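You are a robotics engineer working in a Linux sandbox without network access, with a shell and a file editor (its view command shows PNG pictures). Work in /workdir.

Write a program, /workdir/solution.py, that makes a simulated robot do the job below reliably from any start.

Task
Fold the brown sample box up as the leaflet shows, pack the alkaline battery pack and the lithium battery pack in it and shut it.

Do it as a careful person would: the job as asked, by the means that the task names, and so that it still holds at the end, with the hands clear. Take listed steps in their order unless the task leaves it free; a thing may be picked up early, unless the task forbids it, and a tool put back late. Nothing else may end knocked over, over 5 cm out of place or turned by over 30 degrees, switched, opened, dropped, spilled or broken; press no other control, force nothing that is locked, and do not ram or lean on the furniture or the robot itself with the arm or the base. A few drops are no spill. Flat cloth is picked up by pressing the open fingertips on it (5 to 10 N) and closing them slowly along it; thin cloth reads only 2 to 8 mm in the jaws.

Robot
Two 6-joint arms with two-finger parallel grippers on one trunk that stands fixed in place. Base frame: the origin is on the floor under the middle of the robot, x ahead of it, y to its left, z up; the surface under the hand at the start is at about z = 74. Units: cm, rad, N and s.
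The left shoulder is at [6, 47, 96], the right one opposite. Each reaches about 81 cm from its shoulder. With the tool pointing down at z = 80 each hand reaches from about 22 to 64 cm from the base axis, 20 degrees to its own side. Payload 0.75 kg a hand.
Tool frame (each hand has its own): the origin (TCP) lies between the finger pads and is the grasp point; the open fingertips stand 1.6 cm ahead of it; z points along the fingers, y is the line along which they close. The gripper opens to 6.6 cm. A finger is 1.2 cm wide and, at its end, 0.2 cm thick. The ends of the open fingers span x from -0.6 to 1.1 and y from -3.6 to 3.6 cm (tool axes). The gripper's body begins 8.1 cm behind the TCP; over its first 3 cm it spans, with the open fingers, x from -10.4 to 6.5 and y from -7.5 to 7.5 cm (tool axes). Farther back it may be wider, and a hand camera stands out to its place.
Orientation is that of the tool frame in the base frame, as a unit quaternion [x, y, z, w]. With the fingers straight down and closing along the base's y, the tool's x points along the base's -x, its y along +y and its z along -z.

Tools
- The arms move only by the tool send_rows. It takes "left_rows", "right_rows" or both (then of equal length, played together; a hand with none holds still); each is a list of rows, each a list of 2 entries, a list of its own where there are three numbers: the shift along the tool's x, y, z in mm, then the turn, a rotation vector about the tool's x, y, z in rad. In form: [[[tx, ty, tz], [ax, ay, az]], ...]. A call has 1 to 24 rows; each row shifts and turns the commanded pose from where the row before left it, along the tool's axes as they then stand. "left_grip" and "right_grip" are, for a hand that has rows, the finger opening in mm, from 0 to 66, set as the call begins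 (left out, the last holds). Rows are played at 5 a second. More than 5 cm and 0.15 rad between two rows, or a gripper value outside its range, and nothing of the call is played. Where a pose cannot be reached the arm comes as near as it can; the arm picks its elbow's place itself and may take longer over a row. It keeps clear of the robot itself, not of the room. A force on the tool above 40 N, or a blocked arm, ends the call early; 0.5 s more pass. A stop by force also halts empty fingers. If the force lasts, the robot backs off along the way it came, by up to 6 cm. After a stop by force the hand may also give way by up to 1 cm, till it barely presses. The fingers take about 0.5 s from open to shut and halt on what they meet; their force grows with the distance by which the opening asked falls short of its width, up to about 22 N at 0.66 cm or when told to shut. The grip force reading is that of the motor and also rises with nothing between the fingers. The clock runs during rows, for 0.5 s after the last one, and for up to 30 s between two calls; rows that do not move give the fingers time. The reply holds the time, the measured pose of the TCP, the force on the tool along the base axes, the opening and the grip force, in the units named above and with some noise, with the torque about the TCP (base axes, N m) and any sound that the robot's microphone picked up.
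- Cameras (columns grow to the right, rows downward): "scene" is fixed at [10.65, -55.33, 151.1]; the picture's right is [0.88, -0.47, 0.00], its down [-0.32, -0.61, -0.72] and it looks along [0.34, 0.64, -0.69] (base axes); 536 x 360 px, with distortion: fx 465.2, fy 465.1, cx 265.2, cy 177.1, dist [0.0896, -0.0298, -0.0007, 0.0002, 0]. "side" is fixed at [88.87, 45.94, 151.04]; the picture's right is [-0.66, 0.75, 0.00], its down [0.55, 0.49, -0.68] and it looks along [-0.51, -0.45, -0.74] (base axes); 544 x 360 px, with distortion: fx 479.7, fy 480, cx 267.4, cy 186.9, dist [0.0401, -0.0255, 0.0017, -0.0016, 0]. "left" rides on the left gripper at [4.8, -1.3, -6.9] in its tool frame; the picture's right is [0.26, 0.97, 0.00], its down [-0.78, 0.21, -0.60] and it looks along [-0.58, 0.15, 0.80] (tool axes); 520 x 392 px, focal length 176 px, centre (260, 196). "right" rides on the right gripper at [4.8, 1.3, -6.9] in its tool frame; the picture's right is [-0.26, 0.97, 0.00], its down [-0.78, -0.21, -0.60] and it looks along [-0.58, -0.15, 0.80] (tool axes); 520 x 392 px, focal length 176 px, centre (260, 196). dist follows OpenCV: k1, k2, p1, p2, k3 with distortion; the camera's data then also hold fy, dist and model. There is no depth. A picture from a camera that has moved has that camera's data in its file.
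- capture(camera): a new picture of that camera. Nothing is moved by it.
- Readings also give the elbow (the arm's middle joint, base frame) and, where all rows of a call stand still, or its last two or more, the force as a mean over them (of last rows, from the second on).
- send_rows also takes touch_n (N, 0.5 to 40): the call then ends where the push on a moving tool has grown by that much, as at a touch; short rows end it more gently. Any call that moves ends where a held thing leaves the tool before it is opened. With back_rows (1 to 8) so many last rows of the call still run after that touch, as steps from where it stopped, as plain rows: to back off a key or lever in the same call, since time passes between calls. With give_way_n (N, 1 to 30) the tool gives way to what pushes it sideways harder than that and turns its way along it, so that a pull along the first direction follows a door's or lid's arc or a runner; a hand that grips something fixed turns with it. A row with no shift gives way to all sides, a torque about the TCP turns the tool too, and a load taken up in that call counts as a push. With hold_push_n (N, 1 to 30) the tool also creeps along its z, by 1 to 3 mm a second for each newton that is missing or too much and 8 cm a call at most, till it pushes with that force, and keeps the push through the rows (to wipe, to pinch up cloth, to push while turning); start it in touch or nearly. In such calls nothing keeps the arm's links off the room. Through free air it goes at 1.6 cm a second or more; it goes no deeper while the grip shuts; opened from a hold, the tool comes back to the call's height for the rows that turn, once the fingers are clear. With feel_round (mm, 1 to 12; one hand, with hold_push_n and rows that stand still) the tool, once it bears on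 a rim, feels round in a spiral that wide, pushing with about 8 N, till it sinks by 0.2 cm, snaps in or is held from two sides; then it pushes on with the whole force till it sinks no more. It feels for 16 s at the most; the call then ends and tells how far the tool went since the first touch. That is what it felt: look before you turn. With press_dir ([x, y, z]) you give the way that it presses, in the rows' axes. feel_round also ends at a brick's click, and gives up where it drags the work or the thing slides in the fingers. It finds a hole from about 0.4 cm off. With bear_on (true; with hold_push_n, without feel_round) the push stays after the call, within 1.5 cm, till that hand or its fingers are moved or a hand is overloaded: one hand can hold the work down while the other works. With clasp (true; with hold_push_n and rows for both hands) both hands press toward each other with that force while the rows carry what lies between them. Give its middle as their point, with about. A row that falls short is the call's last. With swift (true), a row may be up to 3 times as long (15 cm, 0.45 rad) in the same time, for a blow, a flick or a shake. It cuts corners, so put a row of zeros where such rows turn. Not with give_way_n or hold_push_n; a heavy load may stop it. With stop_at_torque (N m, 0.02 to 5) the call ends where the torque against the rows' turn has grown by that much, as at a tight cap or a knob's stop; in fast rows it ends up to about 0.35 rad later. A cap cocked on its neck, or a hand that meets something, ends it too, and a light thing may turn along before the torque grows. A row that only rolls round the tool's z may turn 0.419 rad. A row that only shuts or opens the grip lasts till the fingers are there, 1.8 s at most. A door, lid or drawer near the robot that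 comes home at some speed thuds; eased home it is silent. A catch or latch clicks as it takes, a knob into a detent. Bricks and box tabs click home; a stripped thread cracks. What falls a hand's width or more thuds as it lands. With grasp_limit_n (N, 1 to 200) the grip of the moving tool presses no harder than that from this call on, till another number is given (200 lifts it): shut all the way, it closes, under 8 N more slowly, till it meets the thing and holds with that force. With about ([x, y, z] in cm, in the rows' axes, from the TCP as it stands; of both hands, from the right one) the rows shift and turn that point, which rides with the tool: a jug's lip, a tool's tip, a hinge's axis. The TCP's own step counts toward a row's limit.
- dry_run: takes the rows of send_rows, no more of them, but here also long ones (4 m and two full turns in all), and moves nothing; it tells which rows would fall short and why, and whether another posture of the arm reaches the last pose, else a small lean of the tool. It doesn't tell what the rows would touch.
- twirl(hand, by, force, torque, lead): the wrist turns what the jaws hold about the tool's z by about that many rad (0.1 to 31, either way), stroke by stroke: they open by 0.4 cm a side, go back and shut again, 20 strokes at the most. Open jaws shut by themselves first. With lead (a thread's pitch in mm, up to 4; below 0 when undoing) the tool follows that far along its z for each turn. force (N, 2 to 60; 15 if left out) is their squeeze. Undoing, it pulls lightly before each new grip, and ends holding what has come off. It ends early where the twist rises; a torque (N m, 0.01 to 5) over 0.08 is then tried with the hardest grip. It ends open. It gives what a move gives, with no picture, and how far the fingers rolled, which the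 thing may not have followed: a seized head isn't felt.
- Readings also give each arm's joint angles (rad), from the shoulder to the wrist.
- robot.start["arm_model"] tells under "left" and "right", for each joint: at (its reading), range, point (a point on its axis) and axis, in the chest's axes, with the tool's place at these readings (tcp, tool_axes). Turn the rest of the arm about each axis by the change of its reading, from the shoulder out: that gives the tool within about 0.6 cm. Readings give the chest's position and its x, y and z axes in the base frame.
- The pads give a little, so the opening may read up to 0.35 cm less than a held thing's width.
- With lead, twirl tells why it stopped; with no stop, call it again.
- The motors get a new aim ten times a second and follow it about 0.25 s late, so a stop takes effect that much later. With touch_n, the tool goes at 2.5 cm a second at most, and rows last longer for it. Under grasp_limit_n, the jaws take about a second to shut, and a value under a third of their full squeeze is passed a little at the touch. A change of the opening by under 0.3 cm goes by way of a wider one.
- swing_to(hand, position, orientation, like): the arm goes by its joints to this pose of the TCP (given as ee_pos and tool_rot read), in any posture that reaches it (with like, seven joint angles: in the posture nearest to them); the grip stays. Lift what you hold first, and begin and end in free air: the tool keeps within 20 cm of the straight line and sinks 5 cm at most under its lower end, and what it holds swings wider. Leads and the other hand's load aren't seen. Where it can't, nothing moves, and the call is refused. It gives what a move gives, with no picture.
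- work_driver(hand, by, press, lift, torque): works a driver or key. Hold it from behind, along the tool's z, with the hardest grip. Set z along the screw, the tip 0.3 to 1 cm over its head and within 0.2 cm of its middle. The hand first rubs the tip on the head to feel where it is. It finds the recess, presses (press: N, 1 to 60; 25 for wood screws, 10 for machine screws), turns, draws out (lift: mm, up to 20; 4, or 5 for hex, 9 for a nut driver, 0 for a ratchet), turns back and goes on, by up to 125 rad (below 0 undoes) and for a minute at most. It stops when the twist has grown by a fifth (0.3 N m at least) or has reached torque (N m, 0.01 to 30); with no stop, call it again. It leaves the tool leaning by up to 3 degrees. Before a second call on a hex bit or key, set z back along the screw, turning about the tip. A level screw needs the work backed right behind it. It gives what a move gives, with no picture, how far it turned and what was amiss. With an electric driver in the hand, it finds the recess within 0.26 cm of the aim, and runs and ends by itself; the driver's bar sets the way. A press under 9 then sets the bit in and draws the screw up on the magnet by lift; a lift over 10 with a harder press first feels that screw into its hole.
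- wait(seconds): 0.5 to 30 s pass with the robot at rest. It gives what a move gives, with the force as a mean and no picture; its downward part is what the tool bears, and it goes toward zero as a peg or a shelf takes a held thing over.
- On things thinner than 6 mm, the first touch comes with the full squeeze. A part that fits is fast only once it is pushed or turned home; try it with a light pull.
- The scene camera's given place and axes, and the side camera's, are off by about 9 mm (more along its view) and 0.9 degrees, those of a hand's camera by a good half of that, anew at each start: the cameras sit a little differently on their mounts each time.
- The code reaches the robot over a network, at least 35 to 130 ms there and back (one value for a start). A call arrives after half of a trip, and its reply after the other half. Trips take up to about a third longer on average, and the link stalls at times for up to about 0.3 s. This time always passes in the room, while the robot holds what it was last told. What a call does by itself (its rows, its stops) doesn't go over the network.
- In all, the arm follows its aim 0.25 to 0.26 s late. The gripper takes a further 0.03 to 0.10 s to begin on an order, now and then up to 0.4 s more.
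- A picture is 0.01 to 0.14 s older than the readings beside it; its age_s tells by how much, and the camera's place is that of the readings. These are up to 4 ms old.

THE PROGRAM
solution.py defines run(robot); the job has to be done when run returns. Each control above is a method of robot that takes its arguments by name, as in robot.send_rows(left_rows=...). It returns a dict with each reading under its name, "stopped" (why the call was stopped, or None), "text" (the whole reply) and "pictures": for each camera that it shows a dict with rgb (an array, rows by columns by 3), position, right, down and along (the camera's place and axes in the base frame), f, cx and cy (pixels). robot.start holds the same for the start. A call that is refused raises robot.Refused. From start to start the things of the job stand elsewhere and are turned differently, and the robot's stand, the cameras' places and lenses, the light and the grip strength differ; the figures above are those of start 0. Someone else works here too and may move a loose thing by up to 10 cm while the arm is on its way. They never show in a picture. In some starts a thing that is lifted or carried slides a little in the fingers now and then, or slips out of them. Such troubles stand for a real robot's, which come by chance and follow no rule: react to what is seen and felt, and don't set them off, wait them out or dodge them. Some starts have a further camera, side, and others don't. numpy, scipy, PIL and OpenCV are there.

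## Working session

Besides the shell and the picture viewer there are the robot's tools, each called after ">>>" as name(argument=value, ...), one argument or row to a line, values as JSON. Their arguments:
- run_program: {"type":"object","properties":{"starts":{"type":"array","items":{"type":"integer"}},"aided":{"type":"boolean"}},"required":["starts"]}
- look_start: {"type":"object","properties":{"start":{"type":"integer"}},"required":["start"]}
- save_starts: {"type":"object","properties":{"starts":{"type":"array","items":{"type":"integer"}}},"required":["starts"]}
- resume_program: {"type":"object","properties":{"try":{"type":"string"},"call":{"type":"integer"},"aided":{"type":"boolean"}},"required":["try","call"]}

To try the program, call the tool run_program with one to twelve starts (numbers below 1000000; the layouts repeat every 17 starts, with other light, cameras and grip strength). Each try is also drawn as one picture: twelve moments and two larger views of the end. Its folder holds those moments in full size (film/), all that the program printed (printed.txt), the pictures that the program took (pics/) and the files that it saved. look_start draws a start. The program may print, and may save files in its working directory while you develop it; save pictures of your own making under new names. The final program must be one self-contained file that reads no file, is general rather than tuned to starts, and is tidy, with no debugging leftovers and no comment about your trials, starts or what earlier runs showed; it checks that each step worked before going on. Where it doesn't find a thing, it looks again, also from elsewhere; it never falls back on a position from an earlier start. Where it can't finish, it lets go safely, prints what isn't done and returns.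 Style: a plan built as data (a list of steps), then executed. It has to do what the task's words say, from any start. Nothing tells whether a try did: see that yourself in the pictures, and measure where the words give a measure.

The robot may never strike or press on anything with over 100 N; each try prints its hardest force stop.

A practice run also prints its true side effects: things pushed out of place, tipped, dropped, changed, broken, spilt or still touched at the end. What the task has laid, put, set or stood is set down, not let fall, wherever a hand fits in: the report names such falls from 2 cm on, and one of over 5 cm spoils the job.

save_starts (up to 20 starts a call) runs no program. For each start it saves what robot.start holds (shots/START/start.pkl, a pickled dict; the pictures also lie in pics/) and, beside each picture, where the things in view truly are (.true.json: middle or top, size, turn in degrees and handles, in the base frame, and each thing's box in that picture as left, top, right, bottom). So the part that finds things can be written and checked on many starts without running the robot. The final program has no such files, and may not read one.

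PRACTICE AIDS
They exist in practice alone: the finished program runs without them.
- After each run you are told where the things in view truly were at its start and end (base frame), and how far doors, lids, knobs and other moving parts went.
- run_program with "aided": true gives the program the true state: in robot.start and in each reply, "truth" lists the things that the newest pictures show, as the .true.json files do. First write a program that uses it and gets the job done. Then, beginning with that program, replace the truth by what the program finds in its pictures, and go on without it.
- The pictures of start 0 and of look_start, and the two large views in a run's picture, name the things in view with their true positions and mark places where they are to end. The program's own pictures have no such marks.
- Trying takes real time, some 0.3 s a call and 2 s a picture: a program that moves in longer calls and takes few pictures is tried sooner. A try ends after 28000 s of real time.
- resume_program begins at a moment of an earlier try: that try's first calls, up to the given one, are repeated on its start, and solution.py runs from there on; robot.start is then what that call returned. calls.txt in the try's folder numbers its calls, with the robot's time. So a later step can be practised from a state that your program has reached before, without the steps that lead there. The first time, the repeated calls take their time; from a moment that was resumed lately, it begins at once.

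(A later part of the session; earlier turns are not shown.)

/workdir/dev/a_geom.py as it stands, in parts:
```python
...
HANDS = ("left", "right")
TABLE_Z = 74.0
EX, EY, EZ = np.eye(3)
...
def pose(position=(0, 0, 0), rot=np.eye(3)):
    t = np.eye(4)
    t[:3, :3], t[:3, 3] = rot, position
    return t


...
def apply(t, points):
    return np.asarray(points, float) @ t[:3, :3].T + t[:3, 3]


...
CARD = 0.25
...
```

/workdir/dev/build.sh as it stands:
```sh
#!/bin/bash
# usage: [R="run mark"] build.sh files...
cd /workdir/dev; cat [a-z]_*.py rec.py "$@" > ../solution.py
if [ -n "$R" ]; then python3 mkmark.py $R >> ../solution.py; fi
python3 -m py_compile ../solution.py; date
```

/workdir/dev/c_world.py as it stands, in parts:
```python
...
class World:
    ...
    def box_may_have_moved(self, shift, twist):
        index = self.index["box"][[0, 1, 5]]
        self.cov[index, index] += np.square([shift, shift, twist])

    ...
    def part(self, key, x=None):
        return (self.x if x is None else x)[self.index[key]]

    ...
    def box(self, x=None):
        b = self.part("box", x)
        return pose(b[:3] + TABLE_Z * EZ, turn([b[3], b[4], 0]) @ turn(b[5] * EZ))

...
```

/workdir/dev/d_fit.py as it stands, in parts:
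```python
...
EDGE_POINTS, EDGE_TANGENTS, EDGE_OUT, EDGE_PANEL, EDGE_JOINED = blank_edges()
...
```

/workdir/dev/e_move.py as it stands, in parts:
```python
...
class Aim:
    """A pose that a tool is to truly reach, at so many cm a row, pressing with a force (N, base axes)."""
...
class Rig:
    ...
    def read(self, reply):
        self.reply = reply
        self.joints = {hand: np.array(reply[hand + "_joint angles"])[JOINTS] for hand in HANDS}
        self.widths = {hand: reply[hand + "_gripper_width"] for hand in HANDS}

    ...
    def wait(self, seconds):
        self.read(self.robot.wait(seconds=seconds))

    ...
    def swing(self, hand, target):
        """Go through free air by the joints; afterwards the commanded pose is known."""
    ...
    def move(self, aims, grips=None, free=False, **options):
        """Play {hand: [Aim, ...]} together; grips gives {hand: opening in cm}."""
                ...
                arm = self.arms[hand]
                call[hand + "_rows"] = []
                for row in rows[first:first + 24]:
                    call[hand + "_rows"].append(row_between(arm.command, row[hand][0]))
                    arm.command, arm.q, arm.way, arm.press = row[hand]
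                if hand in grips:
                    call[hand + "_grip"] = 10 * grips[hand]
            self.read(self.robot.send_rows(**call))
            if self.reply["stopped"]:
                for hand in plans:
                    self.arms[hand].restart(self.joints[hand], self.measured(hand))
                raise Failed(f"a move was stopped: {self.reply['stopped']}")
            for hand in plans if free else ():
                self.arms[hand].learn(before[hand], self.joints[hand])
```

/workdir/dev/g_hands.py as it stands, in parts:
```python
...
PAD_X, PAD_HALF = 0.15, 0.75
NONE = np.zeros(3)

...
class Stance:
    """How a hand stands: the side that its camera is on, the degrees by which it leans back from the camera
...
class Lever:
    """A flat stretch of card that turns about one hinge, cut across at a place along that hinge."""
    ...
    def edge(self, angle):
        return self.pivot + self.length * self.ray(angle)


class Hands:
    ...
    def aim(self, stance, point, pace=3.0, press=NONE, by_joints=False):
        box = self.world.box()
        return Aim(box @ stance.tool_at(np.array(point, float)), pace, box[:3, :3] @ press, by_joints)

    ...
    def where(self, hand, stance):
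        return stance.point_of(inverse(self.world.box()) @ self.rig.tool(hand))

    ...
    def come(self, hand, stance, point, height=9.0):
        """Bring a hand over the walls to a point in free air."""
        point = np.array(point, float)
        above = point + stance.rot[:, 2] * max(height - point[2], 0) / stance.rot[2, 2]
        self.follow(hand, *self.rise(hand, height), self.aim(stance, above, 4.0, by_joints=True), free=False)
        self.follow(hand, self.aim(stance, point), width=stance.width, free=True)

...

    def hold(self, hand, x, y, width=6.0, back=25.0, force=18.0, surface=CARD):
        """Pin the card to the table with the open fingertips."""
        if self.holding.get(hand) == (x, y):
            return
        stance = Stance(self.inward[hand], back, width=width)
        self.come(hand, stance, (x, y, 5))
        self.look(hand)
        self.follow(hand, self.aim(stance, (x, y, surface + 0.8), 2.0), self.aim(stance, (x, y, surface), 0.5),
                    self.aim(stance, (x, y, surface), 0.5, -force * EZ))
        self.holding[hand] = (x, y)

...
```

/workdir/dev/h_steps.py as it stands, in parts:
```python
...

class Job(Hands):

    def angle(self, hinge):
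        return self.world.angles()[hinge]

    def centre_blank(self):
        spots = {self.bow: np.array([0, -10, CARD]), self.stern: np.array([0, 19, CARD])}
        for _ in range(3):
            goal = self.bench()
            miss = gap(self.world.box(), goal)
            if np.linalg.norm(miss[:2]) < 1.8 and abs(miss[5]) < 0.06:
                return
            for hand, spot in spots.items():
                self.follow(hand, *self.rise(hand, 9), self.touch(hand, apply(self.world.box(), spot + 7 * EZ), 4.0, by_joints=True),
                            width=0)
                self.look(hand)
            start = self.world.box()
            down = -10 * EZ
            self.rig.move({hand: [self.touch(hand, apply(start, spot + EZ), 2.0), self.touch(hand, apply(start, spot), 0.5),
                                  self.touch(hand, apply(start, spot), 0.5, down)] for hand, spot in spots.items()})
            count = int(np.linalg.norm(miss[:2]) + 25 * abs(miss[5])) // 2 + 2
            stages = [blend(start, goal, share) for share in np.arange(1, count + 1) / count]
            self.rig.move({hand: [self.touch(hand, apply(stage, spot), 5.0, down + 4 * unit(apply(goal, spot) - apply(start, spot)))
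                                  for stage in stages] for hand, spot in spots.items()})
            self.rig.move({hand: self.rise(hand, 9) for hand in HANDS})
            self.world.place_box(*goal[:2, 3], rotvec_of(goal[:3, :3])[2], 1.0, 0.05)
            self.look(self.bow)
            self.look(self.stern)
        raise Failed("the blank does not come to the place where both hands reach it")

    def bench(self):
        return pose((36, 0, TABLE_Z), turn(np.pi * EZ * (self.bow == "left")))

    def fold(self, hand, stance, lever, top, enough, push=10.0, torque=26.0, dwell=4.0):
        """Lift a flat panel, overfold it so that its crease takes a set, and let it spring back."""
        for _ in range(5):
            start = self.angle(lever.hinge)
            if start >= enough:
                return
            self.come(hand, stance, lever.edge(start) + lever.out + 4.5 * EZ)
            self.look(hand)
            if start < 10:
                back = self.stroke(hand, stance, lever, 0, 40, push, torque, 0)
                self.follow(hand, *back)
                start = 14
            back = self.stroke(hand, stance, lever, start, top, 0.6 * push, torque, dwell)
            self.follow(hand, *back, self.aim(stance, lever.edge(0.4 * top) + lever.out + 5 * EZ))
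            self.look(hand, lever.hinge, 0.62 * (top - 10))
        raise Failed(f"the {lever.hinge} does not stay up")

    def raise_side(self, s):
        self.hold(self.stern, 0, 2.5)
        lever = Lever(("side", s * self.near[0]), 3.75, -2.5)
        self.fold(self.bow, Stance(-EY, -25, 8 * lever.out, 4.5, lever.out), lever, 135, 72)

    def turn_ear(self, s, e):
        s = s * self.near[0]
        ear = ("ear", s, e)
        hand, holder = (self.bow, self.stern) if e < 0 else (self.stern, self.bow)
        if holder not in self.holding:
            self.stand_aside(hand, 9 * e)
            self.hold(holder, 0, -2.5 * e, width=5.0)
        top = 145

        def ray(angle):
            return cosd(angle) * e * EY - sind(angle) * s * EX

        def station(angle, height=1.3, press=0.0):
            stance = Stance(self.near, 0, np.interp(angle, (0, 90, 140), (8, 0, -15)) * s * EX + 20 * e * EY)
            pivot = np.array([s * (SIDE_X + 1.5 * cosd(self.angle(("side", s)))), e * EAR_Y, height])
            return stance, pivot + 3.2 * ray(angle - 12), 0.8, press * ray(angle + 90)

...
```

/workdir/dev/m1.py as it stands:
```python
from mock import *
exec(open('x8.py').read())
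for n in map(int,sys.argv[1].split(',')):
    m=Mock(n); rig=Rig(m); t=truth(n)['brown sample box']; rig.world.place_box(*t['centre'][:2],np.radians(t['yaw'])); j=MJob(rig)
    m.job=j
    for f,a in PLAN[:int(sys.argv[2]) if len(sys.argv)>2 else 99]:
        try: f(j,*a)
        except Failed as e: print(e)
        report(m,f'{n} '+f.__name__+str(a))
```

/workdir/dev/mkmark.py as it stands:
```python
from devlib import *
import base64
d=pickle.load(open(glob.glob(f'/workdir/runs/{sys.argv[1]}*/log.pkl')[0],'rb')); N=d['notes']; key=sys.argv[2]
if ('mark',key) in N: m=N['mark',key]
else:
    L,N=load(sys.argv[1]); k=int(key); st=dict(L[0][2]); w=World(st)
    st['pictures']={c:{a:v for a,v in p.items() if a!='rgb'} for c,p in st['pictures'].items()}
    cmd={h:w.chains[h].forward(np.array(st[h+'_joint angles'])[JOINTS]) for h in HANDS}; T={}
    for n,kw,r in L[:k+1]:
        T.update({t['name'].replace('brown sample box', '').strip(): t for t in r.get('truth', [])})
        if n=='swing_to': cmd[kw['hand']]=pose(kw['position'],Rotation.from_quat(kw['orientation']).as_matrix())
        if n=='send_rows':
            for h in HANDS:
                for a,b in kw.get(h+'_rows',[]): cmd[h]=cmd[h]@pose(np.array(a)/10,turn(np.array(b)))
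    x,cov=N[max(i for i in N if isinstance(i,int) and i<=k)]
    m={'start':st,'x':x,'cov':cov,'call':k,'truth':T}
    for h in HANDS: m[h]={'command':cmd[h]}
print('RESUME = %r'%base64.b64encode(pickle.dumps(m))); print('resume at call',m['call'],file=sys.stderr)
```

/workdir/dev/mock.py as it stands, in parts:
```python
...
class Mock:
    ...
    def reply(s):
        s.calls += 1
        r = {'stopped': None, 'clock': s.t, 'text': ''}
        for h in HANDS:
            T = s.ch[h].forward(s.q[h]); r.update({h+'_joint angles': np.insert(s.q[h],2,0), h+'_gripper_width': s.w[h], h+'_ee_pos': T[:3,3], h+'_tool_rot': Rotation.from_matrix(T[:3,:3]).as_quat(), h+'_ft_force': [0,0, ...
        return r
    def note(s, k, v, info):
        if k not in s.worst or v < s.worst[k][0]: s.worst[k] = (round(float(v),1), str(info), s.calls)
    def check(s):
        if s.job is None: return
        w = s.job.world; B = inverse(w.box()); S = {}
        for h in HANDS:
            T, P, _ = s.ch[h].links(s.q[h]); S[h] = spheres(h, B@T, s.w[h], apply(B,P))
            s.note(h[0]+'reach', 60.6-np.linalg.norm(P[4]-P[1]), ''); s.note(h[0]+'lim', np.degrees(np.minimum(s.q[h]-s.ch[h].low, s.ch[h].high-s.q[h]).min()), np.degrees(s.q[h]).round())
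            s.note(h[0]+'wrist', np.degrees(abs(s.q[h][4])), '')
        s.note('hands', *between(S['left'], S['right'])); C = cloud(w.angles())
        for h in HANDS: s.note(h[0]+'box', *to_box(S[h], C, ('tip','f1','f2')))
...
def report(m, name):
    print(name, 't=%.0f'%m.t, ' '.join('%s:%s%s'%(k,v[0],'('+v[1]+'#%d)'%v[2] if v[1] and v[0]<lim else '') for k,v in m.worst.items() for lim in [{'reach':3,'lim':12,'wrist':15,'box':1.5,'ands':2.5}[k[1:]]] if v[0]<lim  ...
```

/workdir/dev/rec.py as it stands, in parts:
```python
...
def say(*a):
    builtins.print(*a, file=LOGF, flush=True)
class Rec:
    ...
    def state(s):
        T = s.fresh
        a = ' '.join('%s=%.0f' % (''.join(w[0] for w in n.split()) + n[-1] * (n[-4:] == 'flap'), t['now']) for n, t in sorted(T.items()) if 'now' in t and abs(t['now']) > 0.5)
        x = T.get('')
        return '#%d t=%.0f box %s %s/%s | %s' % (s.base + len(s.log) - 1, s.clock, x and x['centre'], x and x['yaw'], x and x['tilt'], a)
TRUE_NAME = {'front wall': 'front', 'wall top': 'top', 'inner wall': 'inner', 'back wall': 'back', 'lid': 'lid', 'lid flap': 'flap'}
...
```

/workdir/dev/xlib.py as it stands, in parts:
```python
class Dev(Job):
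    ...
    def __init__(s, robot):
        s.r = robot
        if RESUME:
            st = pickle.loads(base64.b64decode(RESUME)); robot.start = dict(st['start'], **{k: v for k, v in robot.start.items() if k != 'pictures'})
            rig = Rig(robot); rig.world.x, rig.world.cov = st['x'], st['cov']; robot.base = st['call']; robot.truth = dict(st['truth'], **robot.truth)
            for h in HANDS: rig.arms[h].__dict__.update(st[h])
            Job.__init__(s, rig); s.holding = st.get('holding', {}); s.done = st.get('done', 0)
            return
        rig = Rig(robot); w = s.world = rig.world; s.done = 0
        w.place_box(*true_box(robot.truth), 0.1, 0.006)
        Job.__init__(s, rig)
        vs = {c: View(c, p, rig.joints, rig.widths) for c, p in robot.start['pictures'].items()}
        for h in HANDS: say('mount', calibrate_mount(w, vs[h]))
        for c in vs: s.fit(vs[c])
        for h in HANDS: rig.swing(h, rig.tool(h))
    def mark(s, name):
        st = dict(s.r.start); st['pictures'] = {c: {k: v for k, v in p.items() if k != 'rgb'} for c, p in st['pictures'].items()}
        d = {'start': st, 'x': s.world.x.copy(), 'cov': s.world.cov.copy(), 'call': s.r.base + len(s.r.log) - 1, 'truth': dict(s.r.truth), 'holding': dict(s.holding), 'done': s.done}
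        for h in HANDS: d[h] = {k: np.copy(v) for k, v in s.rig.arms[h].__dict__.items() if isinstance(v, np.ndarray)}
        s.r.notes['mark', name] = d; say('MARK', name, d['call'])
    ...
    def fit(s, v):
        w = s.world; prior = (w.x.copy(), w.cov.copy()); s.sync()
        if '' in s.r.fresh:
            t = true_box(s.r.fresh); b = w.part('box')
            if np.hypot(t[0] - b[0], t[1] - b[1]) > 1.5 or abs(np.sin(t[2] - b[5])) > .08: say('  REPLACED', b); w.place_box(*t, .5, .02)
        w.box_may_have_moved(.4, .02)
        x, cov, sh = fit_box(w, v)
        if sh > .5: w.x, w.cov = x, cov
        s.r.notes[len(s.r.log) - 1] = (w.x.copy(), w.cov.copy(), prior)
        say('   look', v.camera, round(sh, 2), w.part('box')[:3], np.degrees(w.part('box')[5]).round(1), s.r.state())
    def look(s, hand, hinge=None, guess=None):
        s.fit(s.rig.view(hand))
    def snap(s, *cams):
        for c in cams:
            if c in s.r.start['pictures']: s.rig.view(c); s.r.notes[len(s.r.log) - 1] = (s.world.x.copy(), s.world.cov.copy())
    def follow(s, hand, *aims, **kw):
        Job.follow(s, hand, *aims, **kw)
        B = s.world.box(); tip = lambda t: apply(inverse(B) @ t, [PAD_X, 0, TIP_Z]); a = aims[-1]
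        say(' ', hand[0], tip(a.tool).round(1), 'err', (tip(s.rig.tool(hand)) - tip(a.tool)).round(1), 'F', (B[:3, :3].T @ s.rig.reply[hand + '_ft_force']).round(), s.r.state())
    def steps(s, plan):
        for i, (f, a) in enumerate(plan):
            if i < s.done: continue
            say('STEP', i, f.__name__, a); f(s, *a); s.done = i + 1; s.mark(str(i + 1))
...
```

View /workdir/v/a.png

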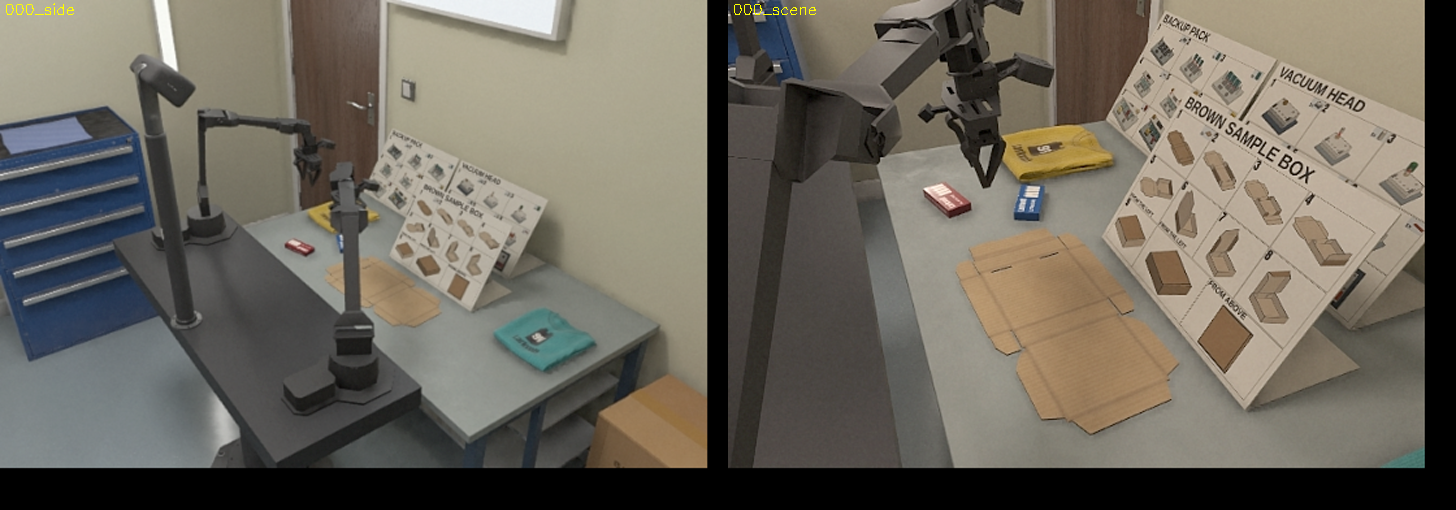

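```bash
cd /workdir/dev; python3 - <<'EOF'
s=open('g_hands.py').read()
a=s.index('    def hold(self'); 
s=s[:a]+'''    def hold(self, hand, x, y, width=6.0, back=25.0, surface=CARD):
        """Pin the card to the table with the open fingertips."""
        if hand in self.holding and tuple(self.holding[hand][1][:2]) == (x, y):
            return
        stance, point = Stance(self.inward[hand], back, width=width), np.array([x, y, surface])
        self.come(hand, stance, (x, y, 5))
        self.look(hand)
        self.follow(hand, self.aim(stance, point + 0.8 * EZ, 2.0), self.aim(stance, point, 0.5),
                    self.aim(stance, point, 0.5, -HOLD * EZ))
        self.holding[hand] = stance, point

    def slide(self, hand, distance):
        """Draw the box along the table with the hand that holds it, till it is that far ahead of the robot."""
        shift = distance - self.world.box()[0, 3]
        if abs(shift) > 1.0:
            tool = pose(shift * EX) @ self.rig.tool(hand)
            self.follow(hand, Aim(self.rig.tool(hand), 1.0, -10 * EZ), Aim(tool, 1.0, 4 * np.sign(shift) * EX - 10 * EZ),
                        Aim(tool, 1.0, -HOLD * EZ))
            self.world.x[self.world.index["box"][0]] += shift
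            self.world.box_may_have_moved(0.7, 0.04)

    def braced(self, hand, *aims):
        """Follow aims while the other hand holds against half of their last push."""
        holder = self.bow if hand == self.stern else self.stern
        brace = self.aim(*self.holding[holder])
        brace.press = -0.5 * aims[-1].press * [1, 1, 0] - HOLD * EZ
        self.rig.move({hand: aims, holder: [brace]})

    def stroke(self, hand, stance, lever, start, top, push, torque):
        """Set a finger's pad against a panel's edge and carry the edge up its arc by friction.

        Gives the aims that lead back along the arc."""
        reach = np.interp(start, (0, 90), (0.8, 1.3))
        depth = min(lever.edge(start)[2], 1.0)
        touch = lever.edge(start) - depth * EZ
        low = -5 * EZ if start < 10 else NONE
        self.follow(hand, self.aim(stance, touch + reach * lever.out + EZ, 2.0),
                    self.aim(stance, touch + reach * lever.out, 0.5, low))
        self.braced(hand, self.aim(stance, touch, 0.4, low - push * lever.out))
        off = self.where(hand, stance) - touch
        drift = np.clip(off @ lever.out, -0.8, 0.3) * lever.out + np.clip(off[2], -0.5, 0.2) * EZ * (start < 10)

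        def station(angle, bearing):
            ray, across = lever.ray(angle), lever.ray(angle + 90)
            press = np.interp(angle - start, (0, 15), (0, torque * np.interp(angle, (40, 90), (1, 0.6)))) / lever.length
            press = press * across - push * np.interp(angle, (30, 60), (1, 0)) * ray
            tip = lever.edge(angle) - depth * lever.ray(max(angle, 80)) + drift
            pace = lever.length * np.interp(angle, (20, 60), (0.08, 0.16))
            return self.aim(stance, tip, pace if bearing else 2 * pace, press * bearing)

        count = int((top - start) / 9) + 2
        self.braced(hand, *[station(a, 1) for a in np.linspace(start, top, count)[1:]])
        return [station(a, 0) for a in np.linspace(top, 0.4 * top, count // 3 + 2)]
'''
s=s.replace("NONE = np.zeros(3)","HOLD = 18.0\nNONE = np.zeros(3)")
open('g_hands.py','w').write(s)
s=open('h_steps.py').read()
s=s.replace('''                back = self.stroke(hand, stance, lever, 0, 40, push, torque, 0)
                self.follow(hand, *back)
''','''                self.braced(hand, *self.stroke(hand, stance, lever, 0, 40, push, torque))
''')
s=s.replace('''            back = self.stroke(hand, stance, lever, start, top, 0.6 * push, torque, dwell)
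            self.follow(hand, *back''','''            back = self.stroke(hand, stance, lever, start, top, 0.6 * push, torque)
            self.rig.wait(dwell)
            self.braced(hand, *back''')
s=s.replace('''        self.hold(self.stern, 0, 2.5)
        lever = Lever(("side", s * self.near[0]), 3.75, -2.5)
        self.fold(self.bow, Stance(-EY, -25, 8 * lever.out, 4.5,''','''        self.hold(self.stern, 0, 2.5)
        self.slide(self.stern, self.room[s])
        lever = Lever(("side", s * int(self.near[0])), 3.75, -2.5)
        self.fold(self.bow, Stance(-EY, -25, 6 * lever.out, 6.4,''')
s=s.replace('''        s = s * self.near[0]
        ear = ("ear", s, e)
''','''        room, s = self.room[s], s * int(self.near[0])
        ear = ("ear", s, e)
''')
s=s.replace('''            self.hold(holder, 0, -2.5 * e, width=5.0)
''','''            self.hold(holder, 0, -2.5 * e, width=5.0)
        self.slide(holder, min(room, 38))
''')
s=s.replace('''        return pose((36, 0, TABLE_Z)''','''        return pose((self.room[-1], 2 * self.near[0], TABLE_Z)''')
s=s.replace('''class Job(Hands):
''','''class Job(Hands):

    def measure_room(self):
        """The blank as it lies shows where the table is free: how far ahead its near and far side are worked."""
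        ahead = apply(self.world.box(), EDGE_POINTS)[:, 0]
        self.room = {1: np.clip(ahead.min() + 13, 38, 41.5), -1: min(38, ahead.max() - 16.5)}
''')
open('h_steps.py','w').write(s)
s=open('e_move.py').read()
s=s.replace('''            if self.reply["stopped"]:''','''            trouble = self.reply["stopped"] or ("out of reach" in self.reply["text"] and "out of reach")
            if trouble:''').replace('''{self.reply['stopped']}")''','''{trouble}")''')
open('e_move.py','w').write(s)
s=open('xlib.py').read()
s=s.replace("s.done = st.get('done', 0)","s.done = st.get('done', 0); s.room = st['room']; s.holding = {h: (mkstance(a), p) for h, (a, p) in s.holding.items()}")
s=s.replace("'holding': dict(s.holding),","'holding': {h: (dict(a.__dict__), p) for h, (a, p) in s.holding.items()}, 'room': s.room,")
s=s.replace("        for h in HANDS: rig.swing(h, rig.tool(h))\n","        for h in HANDS: rig.swing(h, rig.tool(h))\n        s.measure_room(); say(s.room)\n")
s=s.replace('''        Job.follow(s, hand, *aims, **kw)
''','''        Job.follow(s, hand, *aims, **kw)
        if not kw.get('free') and not aims[-1].by_joints: s.tell(hand, aims)
    def braced(s, hand, *aims):
        Job.braced(s, hand, *aims); s.tell(hand, aims)
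    def tell(s, hand, aims):
''')
s='''def mkstance(d):
    a = Stance(EX); a.__dict__.update(d); return a
'''+s
open('xlib.py','w').write(s)
s=open('rec.py').read()
s=s.replace("'#%d t=%.0f box %s %s/%s | %s' % (s.base + len(s.log) - 1, s.clock, x and x['centre'], x and x['yaw'], x and x['tilt'], a)","'#%d t%.0f %s | %s' % (s.base + len(s.log) - 1, s.clock, x and '%.1f %.1f %.0f%s' % (*x['centre'][:2], x['yaw'], ' tilt%s' % x['tilt'] if x['tilt'] else ''), a)").replace("abs(t['now']) > 0.5","abs(t['now']) > 1.5")
open('rec.py','w').write(s)
s=open('xlib.py').read()
s=s.replace("say(' ', hand[0], tip(a.tool).round(1), 'err', (tip(s.rig.tool(hand)) - tip(a.tool)).round(1), 'F', (B[:3, :3].T @ s.rig.reply[hand + '_ft_force']).round(), s.r.state())","say(' ', hand[0], '%.1f %.1f %.1f e %.1f %.1f %.1f F %.0f %.0f %.0f' % (*tip(a.tool), *(tip(s.rig.tool(hand)) - tip(a.tool)), *(B[:3, :3].T @ s.rig.reply[hand + '_ft_force'])), s.r.state())")
s=s.replace("say('   look', v.camera, round(sh, 2), w.part('box')[:3], np.degrees(w.part('box')[5]).round(1), s.r.state())","say('   look', v.camera, '%.2f %.1f %.1f %.2f %.1f' % (sh, *w.part('box')[:3], np.degrees(w.part('box')[5])), s.r.state())")
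open('xlib.py','w').write(s)
s=open('mock.py').read()
s=s.replace("        s.note('hands',","        for h in HANDS:\n            P = apply(w.box(), S[h][0]); s.note(h[0]+'plate', (np.hypot(np.maximum(P[:,0]-17.6,0), np.maximum(P[:,2]-83.5,0))-S[h][1]).min(), '')\n        s.note('hands',").replace("'ands':2.5","'ands':2.5,'plate':2")
open('mock.py','w').write(s)
s=open('m1.py').read()
s=s.replace("    m.job=j\n","    m.job=j; j.measure_room(); print(j.room)\n")
open('m1.py','w').write(s)
EOF
cat > x8.py <<'EOF'
PLAN = [(Job.centre_blank, ()), (Job.raise_side, (-1,)), (Job.raise_side, (1,))] + [(Job.turn_ear, a) for a in ((1, -1), (-1, -1), (-1, 1), (1, 1))] + [(Job.raise_front, ())]
def run2(s):
    s.steps(PLAN); s.snap('scene', 'side')
EOF
python3 m1.py 6,16,5
```

```text
{1: np.float64(41.5), -1: 38}
6 centre_blank() t=12 hands:4.4
6 raise_side(-1,) t=45 hands:1.3(br2-cam#16)
6 raise_side(1,) t=71 hands:2.6 rbox:0.9(f3-('side', -1)#19)
6 turn_ear(1, -1) t=90 lwrist:11.7 lplate:1.9 hands:3.2 rbox:0.9(f3-('side', 1)#31)
6 turn_ear(-1, -1) t=106 hands:2.5
6 turn_ear(-1, 1) t=134 hands:2.5
6 turn_ear(1, 1) t=150 rplate:1.9 hands:3.3
6 raise_front() t=186 hands:4.4 rbox:0.9(f3-('ear', -1, 1)#72)
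{1: np.float64(38.0), -1: np.float64(32.793795804787734)}
16 centre_blank() t=15 lplate:0.8 hands:10.9
16 raise_side(-1,) t=48 hands:1.3(br2-cam#16)
16 raise_side(1,) t=74 lwrist:14.9 hands:2.7 rbox:0.9(f3-('side', -1)#19)
16 turn_ear(1, -1) t=91 lwrist:11.7 lplate:1.9 hands:3.3
16 turn_ear(-1, -1) t=109 hands:2.5 rbox:0.9(f3-('side', 1)#36)
16 turn_ear(-1, 1) t=137 hands:2.5
16 turn_ear(1, 1) t=156 rplate:1.9 hands:3.3 lbox:0.8(f3-('side', -1)#52)
16 raise_front() t=192 hands:4.4 rbox:0.9(f3-('ear', -1, 1)#73)
{1: np.float64(38.0), -1: np.float64(29.32340858854856)}
5 centre_blank() t=13 hands:7.5
5 raise_side(-1,) t=45 hands:1.3(cam-br2#16)
5 raise_side(1,) t=72 rwrist:14.9 hands:2.8 lbox:0.8(f3-('side', 1)#19)
5 turn_ear(1, -1) t=89 rwrist:11.7 rplate:1.9 hands:3.3
5 turn_ear(-1, -1) t=108 hands:2.5 lbox:0.8(f3-('side', -1)#36)
5 turn_ear(-1, 1) t=136 hands:2.5
5 turn_ear(1, 1) t=155 lplate:1.9 hands:3.3 rbox:0.9(f3-('side', 1)#52)
5 raise_front() t=191 hands:4.4 lbox:0.9(f3-('ear', 1, 1)#73)
```

```bash
cd /workdir/dev; python3 - <<'EOF'
s=open('h_steps.py').read()
s=s.replace("3.75, -2.5)","3.75, -3.2)")
s=s.replace('''        spots = {self.bow: np.array([0, -10, CARD]), self.stern: np.array([0, 19, CARD])}
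        for _ in range(3):
''','''        for _ in range(3):
            spots = {hand: min((np.array([x, y, CARD]) for x in (0, -5, 5)),
                               key=lambda spot: max(abs(apply(self.world.box(), spot)[0] - 38), 6))
                     for hand, y in ((self.bow, -10), (self.stern, 19))}
''')
open('h_steps.py','w').write(s)
EOF
./build.sh xlib.py x8.py
```

```text
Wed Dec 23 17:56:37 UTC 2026
```

>>> run_program(
  starts=[6],
  aided=true,
)

```text
start 6: the program ran to its end; ended at 147 s after 80 calls; force stops 0; side effects: sample box is still touched; picture: runs/017_start6/film.png
truly, at the start (base frame, cm): brown sample box middle [43.4, -2.2, 74.1], turned -176.0 degrees; alkaline battery pack middle [34.4, 30.0, 74.9], turned 106.0 degrees; brown sample box inside top [43.4, -2.4, 74.3], turned -176.0 degrees; lithium battery pack middle [49.7, 22.7, 74.9], turned 64.0 degrees; brown sample box right side middle [33.4, -2.9, 74.1], turned to 0.0 degrees (shut 90.0, open 0.0); brown sample box right front ear middle [32.7, 6.6, 74.1], turned to 0.0 degrees (shut 90.0, open 0.0); brown sample box right back ear middle [34.1, -12.3, 74.1], turned to 0.0 degrees (shut 90.0, open 0.0); brown sample box front wall middle [42.7, 7.3, 74.1], turned to -0.0 degrees (shut 90.0, open 0.0); brown sample box back wall middle [44.1, -11.7, 74.1], turned to -0.0 degrees (shut 90.0, open 0.0); brown sample box wall top middle [42.6, 9.5, 74.1], turned to 0.0 degrees (shut 90.0, open 0.0); brown sample box inner wall middle [42.4, 11.6, 74.1], turned to 0.0 degrees (shut 90.0, open 0.0); brown sample box left side middle [53.4, -1.5, 74.1], turned to 0.0 degrees (shut 90.0, open 0.0); brown sample box right lid wing middle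 [35.7, -21.6, 74.1], turned to 0.0 degrees (shut 90.0, open 0.0); yellow t-shirt middle [61.5, 42.0, 75.1], its own corners (two of the hem, then the upper outer ends) [[73.5, 44.4, 75.3], [73.3, 37.8, 74.9], [64.7, 35.0, 74.9], [64.8, 49.2, 75.1]], the middle of its top edge [74.0, 42.2, 74.8], 27% lying open; brown sample box lid middle [44.8, -20.7, 74.1], turned to -0.0 degrees (shut 90.0, open 0.0); brown sample box left front ear middle [52.7, 8.1, 74.1], turned to 0.0 degrees (shut 90.0, open 0.0)
truly, at the end (base frame, cm): brown sample box middle [33.9, 0.5, 74.1], turned -158.0 degrees; alkaline battery pack middle [34.4, 30.0, 74.9], turned 106.0 degrees; brown sample box inside top [34.0, 0.4, 74.3], turned -158.0 degrees; lithium battery pack middle [49.7, 22.7, 74.9], turned 64.0 degrees; brown sample box back wall middle [37.5, -8.3, 74.2], turned to 0.3 degrees (shut 90.0, open 0.0); brown sample box left side middle [43.2, 4.3, 74.1], turned to 0.1 degrees (shut 90.0, open 0.0); brown sample box left back ear middle [46.7, -4.5, 74.2], turned to 0.4 degrees (shut 90.0, open 0.0); brown sample box right side middle [24.6, -3.2, 74.2], turned to 0.3 degrees (shut 90.0, open 0.0); brown sample box left front ear middle [39.6, 13.2, 74.2], turned to 0.5 degrees (shut 90.0, open 0.0); brown sample box right back ear middle [28.2, -11.9, 74.2], turned to 0.2 degrees (shut 90.0, open 0.0); brown sample box front wall middle [30.4, 9.4, 74.2], turned to 0.5 degrees (shut 90.0, open 0.0); brown sample box lid middle [40.8, -16.7, 74.2], turned to -0.4 degrees (shut 90.0, open 0.0); brown sample box wall top middle [29.6, 11.4, 74.2], turned to 0.8 degrees (shut 90.0, open 0.0); brown sample box inner wall middle [28.8, 13.4, 74.2], turned to -0.0 degrees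 (shut 90.0, open 0.0); brown sample box right front ear middle [21.1, 5.7, 74.2], turned to 0.0 degrees (shut 90.0, open 0.0); brown sample box left lid wing middle [49.3, -13.5, 74.2], turned to 0.3 degrees (shut 90.0, open 0.0)
truly, parts that move: brown sample box right side turns from 90 (shut) to 0 (open) degrees: 0 at the start, 0 to 0.3 on the way, 0.3 at the end; brown sample box right front ear turns from 90 (shut) to 0 (open) degrees: 0 at the start, 0 to 0.1 on the way, 0 at the end; brown sample box right back ear turns from 90 (shut) to 0 (open) degrees: 0 at the start, 0 to 0.2 on the way, 0.2 at the end; brown sample box front wall turns from 90 (shut) to 0 (open) degrees: -0 at the start, -0.2 to 0.6 on the way, 0.5 at the end; brown sample box back wall turns from 90 (shut) to 0 (open) degrees: -0 at the start, -0.1 to 0.3 on the way, 0.3 at the end; brown sample box wall top turns from 90 (shut) to 0 (open) degrees: 0 at the start, 0 to 1.4 on the way, 0.8 at the end; brown sample box inner wall turns from 90 (shut) to 0 (open) degrees: 0 at the start, 0 to 0 on the way, -0 at the end; brown sample box left side turns from 90 (shut) to 0 (open) degrees: 0 at the start, 0 to 1 on the way, 0.1 at the end
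7, in fold
    raise Failed(f"the {lever.hinge} does not stay up")
<run_path>.Failed: the ('side', -1) does not stay up
```

```bash
cd /workdir; grep -v "MARK\|mount" runs/017_start6/log.txt | cut -c1-150 | sed -n '9,130p'
```

```text
   look left 0.98 38.0 2.0 -0.02 181.8 #10 t16 37.7 2.1 -178 | 
   look right 0.99 38.1 1.9 -0.03 182.0 #11 t16 37.7 2.1 -178 | 
STEP 1 raise_side (-1,)
   look right 0.94 38.0 2.1 0.00 182.1 #14 t22 37.7 2.1 -178 | 
  r 0.0 2.5 0.6 e -0.1 -0.1 -0.1 F 3 1 18 #15 t25 37.8 2.2 -178 | 
   look left 0.95 38.1 2.0 -0.01 181.1 #18 t28 37.8 2.2 -178 | 
  l -9.5 -3.2 0.6 e 0.2 -0.1 0.1 F 10 -10 14 #19 t30 37.8 2.2 -178 | 
  l -8.7 -3.2 0.6 e 0.5 -0.3 0.1 F -24 8 0 #20 t31 37.5 1.9 -178 | 
  l -7.3 -3.2 3.1 e 2.8 0.5 -1.0 F -12 10 -5 #21 t34 37.3 2.0 -176 | 
  l -8.0 -3.2 1.7 e -0.1 0.0 -0.2 F 10 -8 4 #22 t35 37.3 1.9 -176 | 
  l -9.5 -3.2 0.7 e -0.1 0.0 -0.0 F 13 -9 7 #23 t37 37.2 1.9 -176 | 
  l -8.6 -3.2 0.7 e 0.5 0.0 0.0 F -17 8 -2 #24 t38 37.3 2.0 -176 | 
  l -2.5 -3.2 2.7 e 1.1 -0.2 -1.1 F -12 10 -6 #25 t42 36.9 1.8 -175 | 
  l -8.2 -3.2 8.8 e -0.2 -0.2 -0.5 F 1 -0 -6 #27 t49 36.9 1.8 -175 | 
   look left 0.95 37.2 1.6 -0.01 184.7 #28 t49 36.9 1.8 -175 | 
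   look left 0.95 37.2 1.6 -0.01 184.8 #31 t52 37.0 1.8 -175 | 
  l -9.5 -3.2 0.6 e 0.0 0.1 0.1 F 13 -14 13 #32 t54 37.0 1.8 -175 | 
  l -8.7 -3.2 0.6 e 0.4 -0.1 0.1 F -19 7 2 #33 t55 36.8 1.4 -173 | 
  l -7.4 -3.2 3.2 e 2.8 0.4 -1.0 F -10 11 -7 #34 t58 36.4 1.6 -171 | 
  l -8.1 -3.2 1.8 e -0.2 0.0 -0.1 F 9 -8 5 #35 t60 36.4 1.6 -171 | 
  l -9.5 -3.2 0.7 e -0.3 0.2 0.1 F 3 -2 3 #36 t61 36.4 1.6 -171 | 
  l -8.6 -3.2 0.7 e 0.6 0.2 0.1 F -14 7 -2 #37 t62 36.4 1.6 -171 | 
  l -2.4 -3.2 2.7 e 1.0 -0.2 -1.0 F -10 9 -6 #38 t66 36.1 1.6 -170 | 
  l -8.2 -3.2 8.8 e -0.1 -0.1 -0.6 F 0 0 -7 #40 t74 36.2 1.6 -170 | 
  REPLACED [37.25  1.65 -0.01  0.    0.    3.22]
   look left 0.96 36.4 1.4 -0.00 -170.2 #41 t74 36.2 1.6 -170 | 
   look left 0.93 36.4 1.4 -0.01 -170.3 #44 t76 36.2 1.6 -170 | 
  l -9.5 -3.2 0.6 e 0.1 -0.1 0.0 F 6 -9 14 #45 t78 36.1 1.6 -170 | 
  l -8.7 -3.2 0.6 e 0.3 -0.2 0.2 F -19 10 -0 #46 t80 36.1 1.5 -169 | 
  l -7.5 -3.2 3.2 e 2.7 0.1 -1.1 F -7 8 -7 #47 t82 35.6 1.3 -167 | 
  l -8.3 -3.2 1.9 e 0.0 -0.1 -0.1 F 8 -9 4 #48 t84 35.6 1.3 -167 | 
  l -9.5 -3.2 0.7 e -0.1 -0.0 0.1 F 8 -8 6 #49 t86 35.6 1.3 -167 | 
  l -8.6 -3.2 0.7 e 0.3 0.0 0.2 F -12 6 -3 #50 t87 35.6 1.3 -167 | 
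  l -2.7 -3.2 2.7 e 1.0 -0.2 -0.9 F -4 6 0 #51 t91 35.4 1.3 -166 | 
  l -8.2 -3.2 8.8 e 0.1 -0.1 -0.4 F 0 1 -6 #53 t98 35.4 1.3 -166 | 
   look left 0.96 35.6 1.1 -0.01 -166.5 #54 t98 35.4 1.3 -166 | 
   look left 0.96 35.7 1.1 -0.02 -166.4 #57 t101 35.4 1.3 -166 | 
  l -9.5 -3.2 0.6 e 0.0 -0.1 0.1 F 12 -21 16 #58 t103 35.4 1.3 -166 | 
  l -8.7 -3.2 0.6 e 0.4 -0.3 0.1 F -18 9 1 #59 t104 35.3 1.2 -165 | 
  l -7.4 -3.2 3.2 e 2.8 -0.1 -0.9 F -8 10 -7 #60 t106 34.5 0.7 -162 | 
  l -8.2 -3.2 1.8 e 0.1 -0.0 -0.0 F 7 -8 5 #61 t108 34.5 0.7 -162 | 
  l -9.5 -3.2 0.7 e -0.1 0.1 0.0 F 8 -10 6 #62 t110 34.5 0.7 -162 | 
  l -8.6 -3.2 0.7 e 0.7 -0.0 0.1 F -11 8 -3 #63 t111 34.5 0.8 -162 | 
  l -2.4 -3.2 2.7 e 1.1 -0.4 -0.8 F -1 2 4 #64 t115 34.6 0.9 -162 | 
  l -8.2 -3.2 8.8 e -0.1 -0.2 -0.4 F 0 -0 -7 #66 t123 34.6 0.9 -162 | 
   look left 0.93 34.9 0.8 -0.02 -162.4 #67 t123 34.6 0.9 -162 | 
   look left 0.95 34.9 0.7 -0.02 -162.2 #70 t125 34.6 0.9 -162 | 
  l -9.5 -3.2 0.6 e 0.1 -0.1 0.0 F 1 -8 16 #71 t127 34.6 1.0 -162 | 
  l -8.7 -3.2 0.6 e 0.4 -0.3 0.2 F -17 9 2 #72 t128 34.5 0.8 -161 | 
  l -7.4 -3.2 3.2 e 2.7 -0.3 -0.9 F -6 10 -6 #73 t131 33.8 0.3 -158 | 
  l -8.2 -3.2 1.8 e 0.1 -0.1 -0.1 F 6 -9 4 #74 t133 33.8 0.3 -158 | 
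  l -9.5 -3.2 0.7 e -0.2 0.1 0.1 F 5 -10 7 #75 t134 33.8 0.3 -158 | 
  l -8.6 -3.2 0.7 e 0.6 -0.0 -0.0 F -10 8 -3 #76 t135 33.9 0.5 -158 | 
  l -2.5 -3.2 2.7 e 1.0 -0.5 -0.9 F -2 3 4 #77 t140 33.9 0.5 -158 | 
  l -8.2 -3.2 8.8 e 0.1 -0.1 -0.4 F -0 -0 -7 #79 t147 33.9 0.5 -158 | 
   look left 0.97 34.2 0.4 -0.02 -158.8 #80 t147 33.9 0.5 -158 | 
Traceback (most recent call last):
  File "solution.py", line 1056, in run
    try: run2(Dev(robot))
         ~~~~^^^^^^^^^^^^
  File "solution.py", line 1061, in run2
    s.steps(PLAN); s.snap('scene', 'side')
    ~~~~~~~^^^^^^
  File "solution.py", line 1053, in steps
    say('STEP', i, f.__name__, a); f(s, *a); s.done = i + 1; s.mark(str(i + 1))
                                   ~^^^^^^^
  File "solution.py", line 923, in raise_side
    self.fold(self.bow, Stance(-EY, -25, 6 * lever.out, 6.4, lever.out), lever, 135, 72)
    ~~~~~~~~~^^^^^^^^^^^^^^^^^^^^^^^^^^^^^^^^^^^^^^^^^^^^^^^^^^^^^^^^^^^^^^^^^^^^^^^^^^^
  File "solution.py", line 917, in fold
    raise Failed(f"the {lever.hinge} does not stay up")
<run_path>.Failed: the ('side', -1) does not stay up
```

```bash
cd /workdir; ls; ls dev; wc -l dev/*.py; cat dev/build.sh
```

```text
__pycache__
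dev
pics
runs
shots
solution.py
start0
v
a_geom.py
an8.py
b_arm.py
build.sh
c_world.py
clear.py
d_fit.py
devlib.py
e_move.py
g_hands.py
h_steps.py
k2.py
k3.py
m1.py
mkmark.py
mock.py
mont.py
o1.py
old
rec.py
x5.py
x6.py
x7.py
x8.py
x9.py
xlib.py
  144 dev/a_geom.py
   10 dev/an8.py
   53 dev/b_arm.py
  173 dev/c_world.py
   25 dev/clear.py
  190 dev/d_fit.py
   27 dev/devlib.py
  157 dev/e_move.py
  142 dev/g_hands.py
  102 dev/h_steps.py
   23 dev/k2.py
    7 dev/k3.py
    9 dev/m1.py
   18 dev/mkmark.py
   54 dev/mock.py
   13 dev/mont.py
   25 dev/o1.py
   37 dev/rec.py
   39 dev/x5.py
   61 dev/x6.py
   18 dev/x7.py
    3 dev/x8.py
   15 dev/x9.py
   60 dev/xlib.py
 1405 total
#!/bin/bash
# usage: [R="run mark"] build.sh files...
cd /workdir/dev; cat [a-z]_*.py rec.py "$@" > ../solution.py
if [ -n "$R" ]; then python3 mkmark.py $R >> ../solution.py; fi
python3 -m py_compile ../solution.py; date
```

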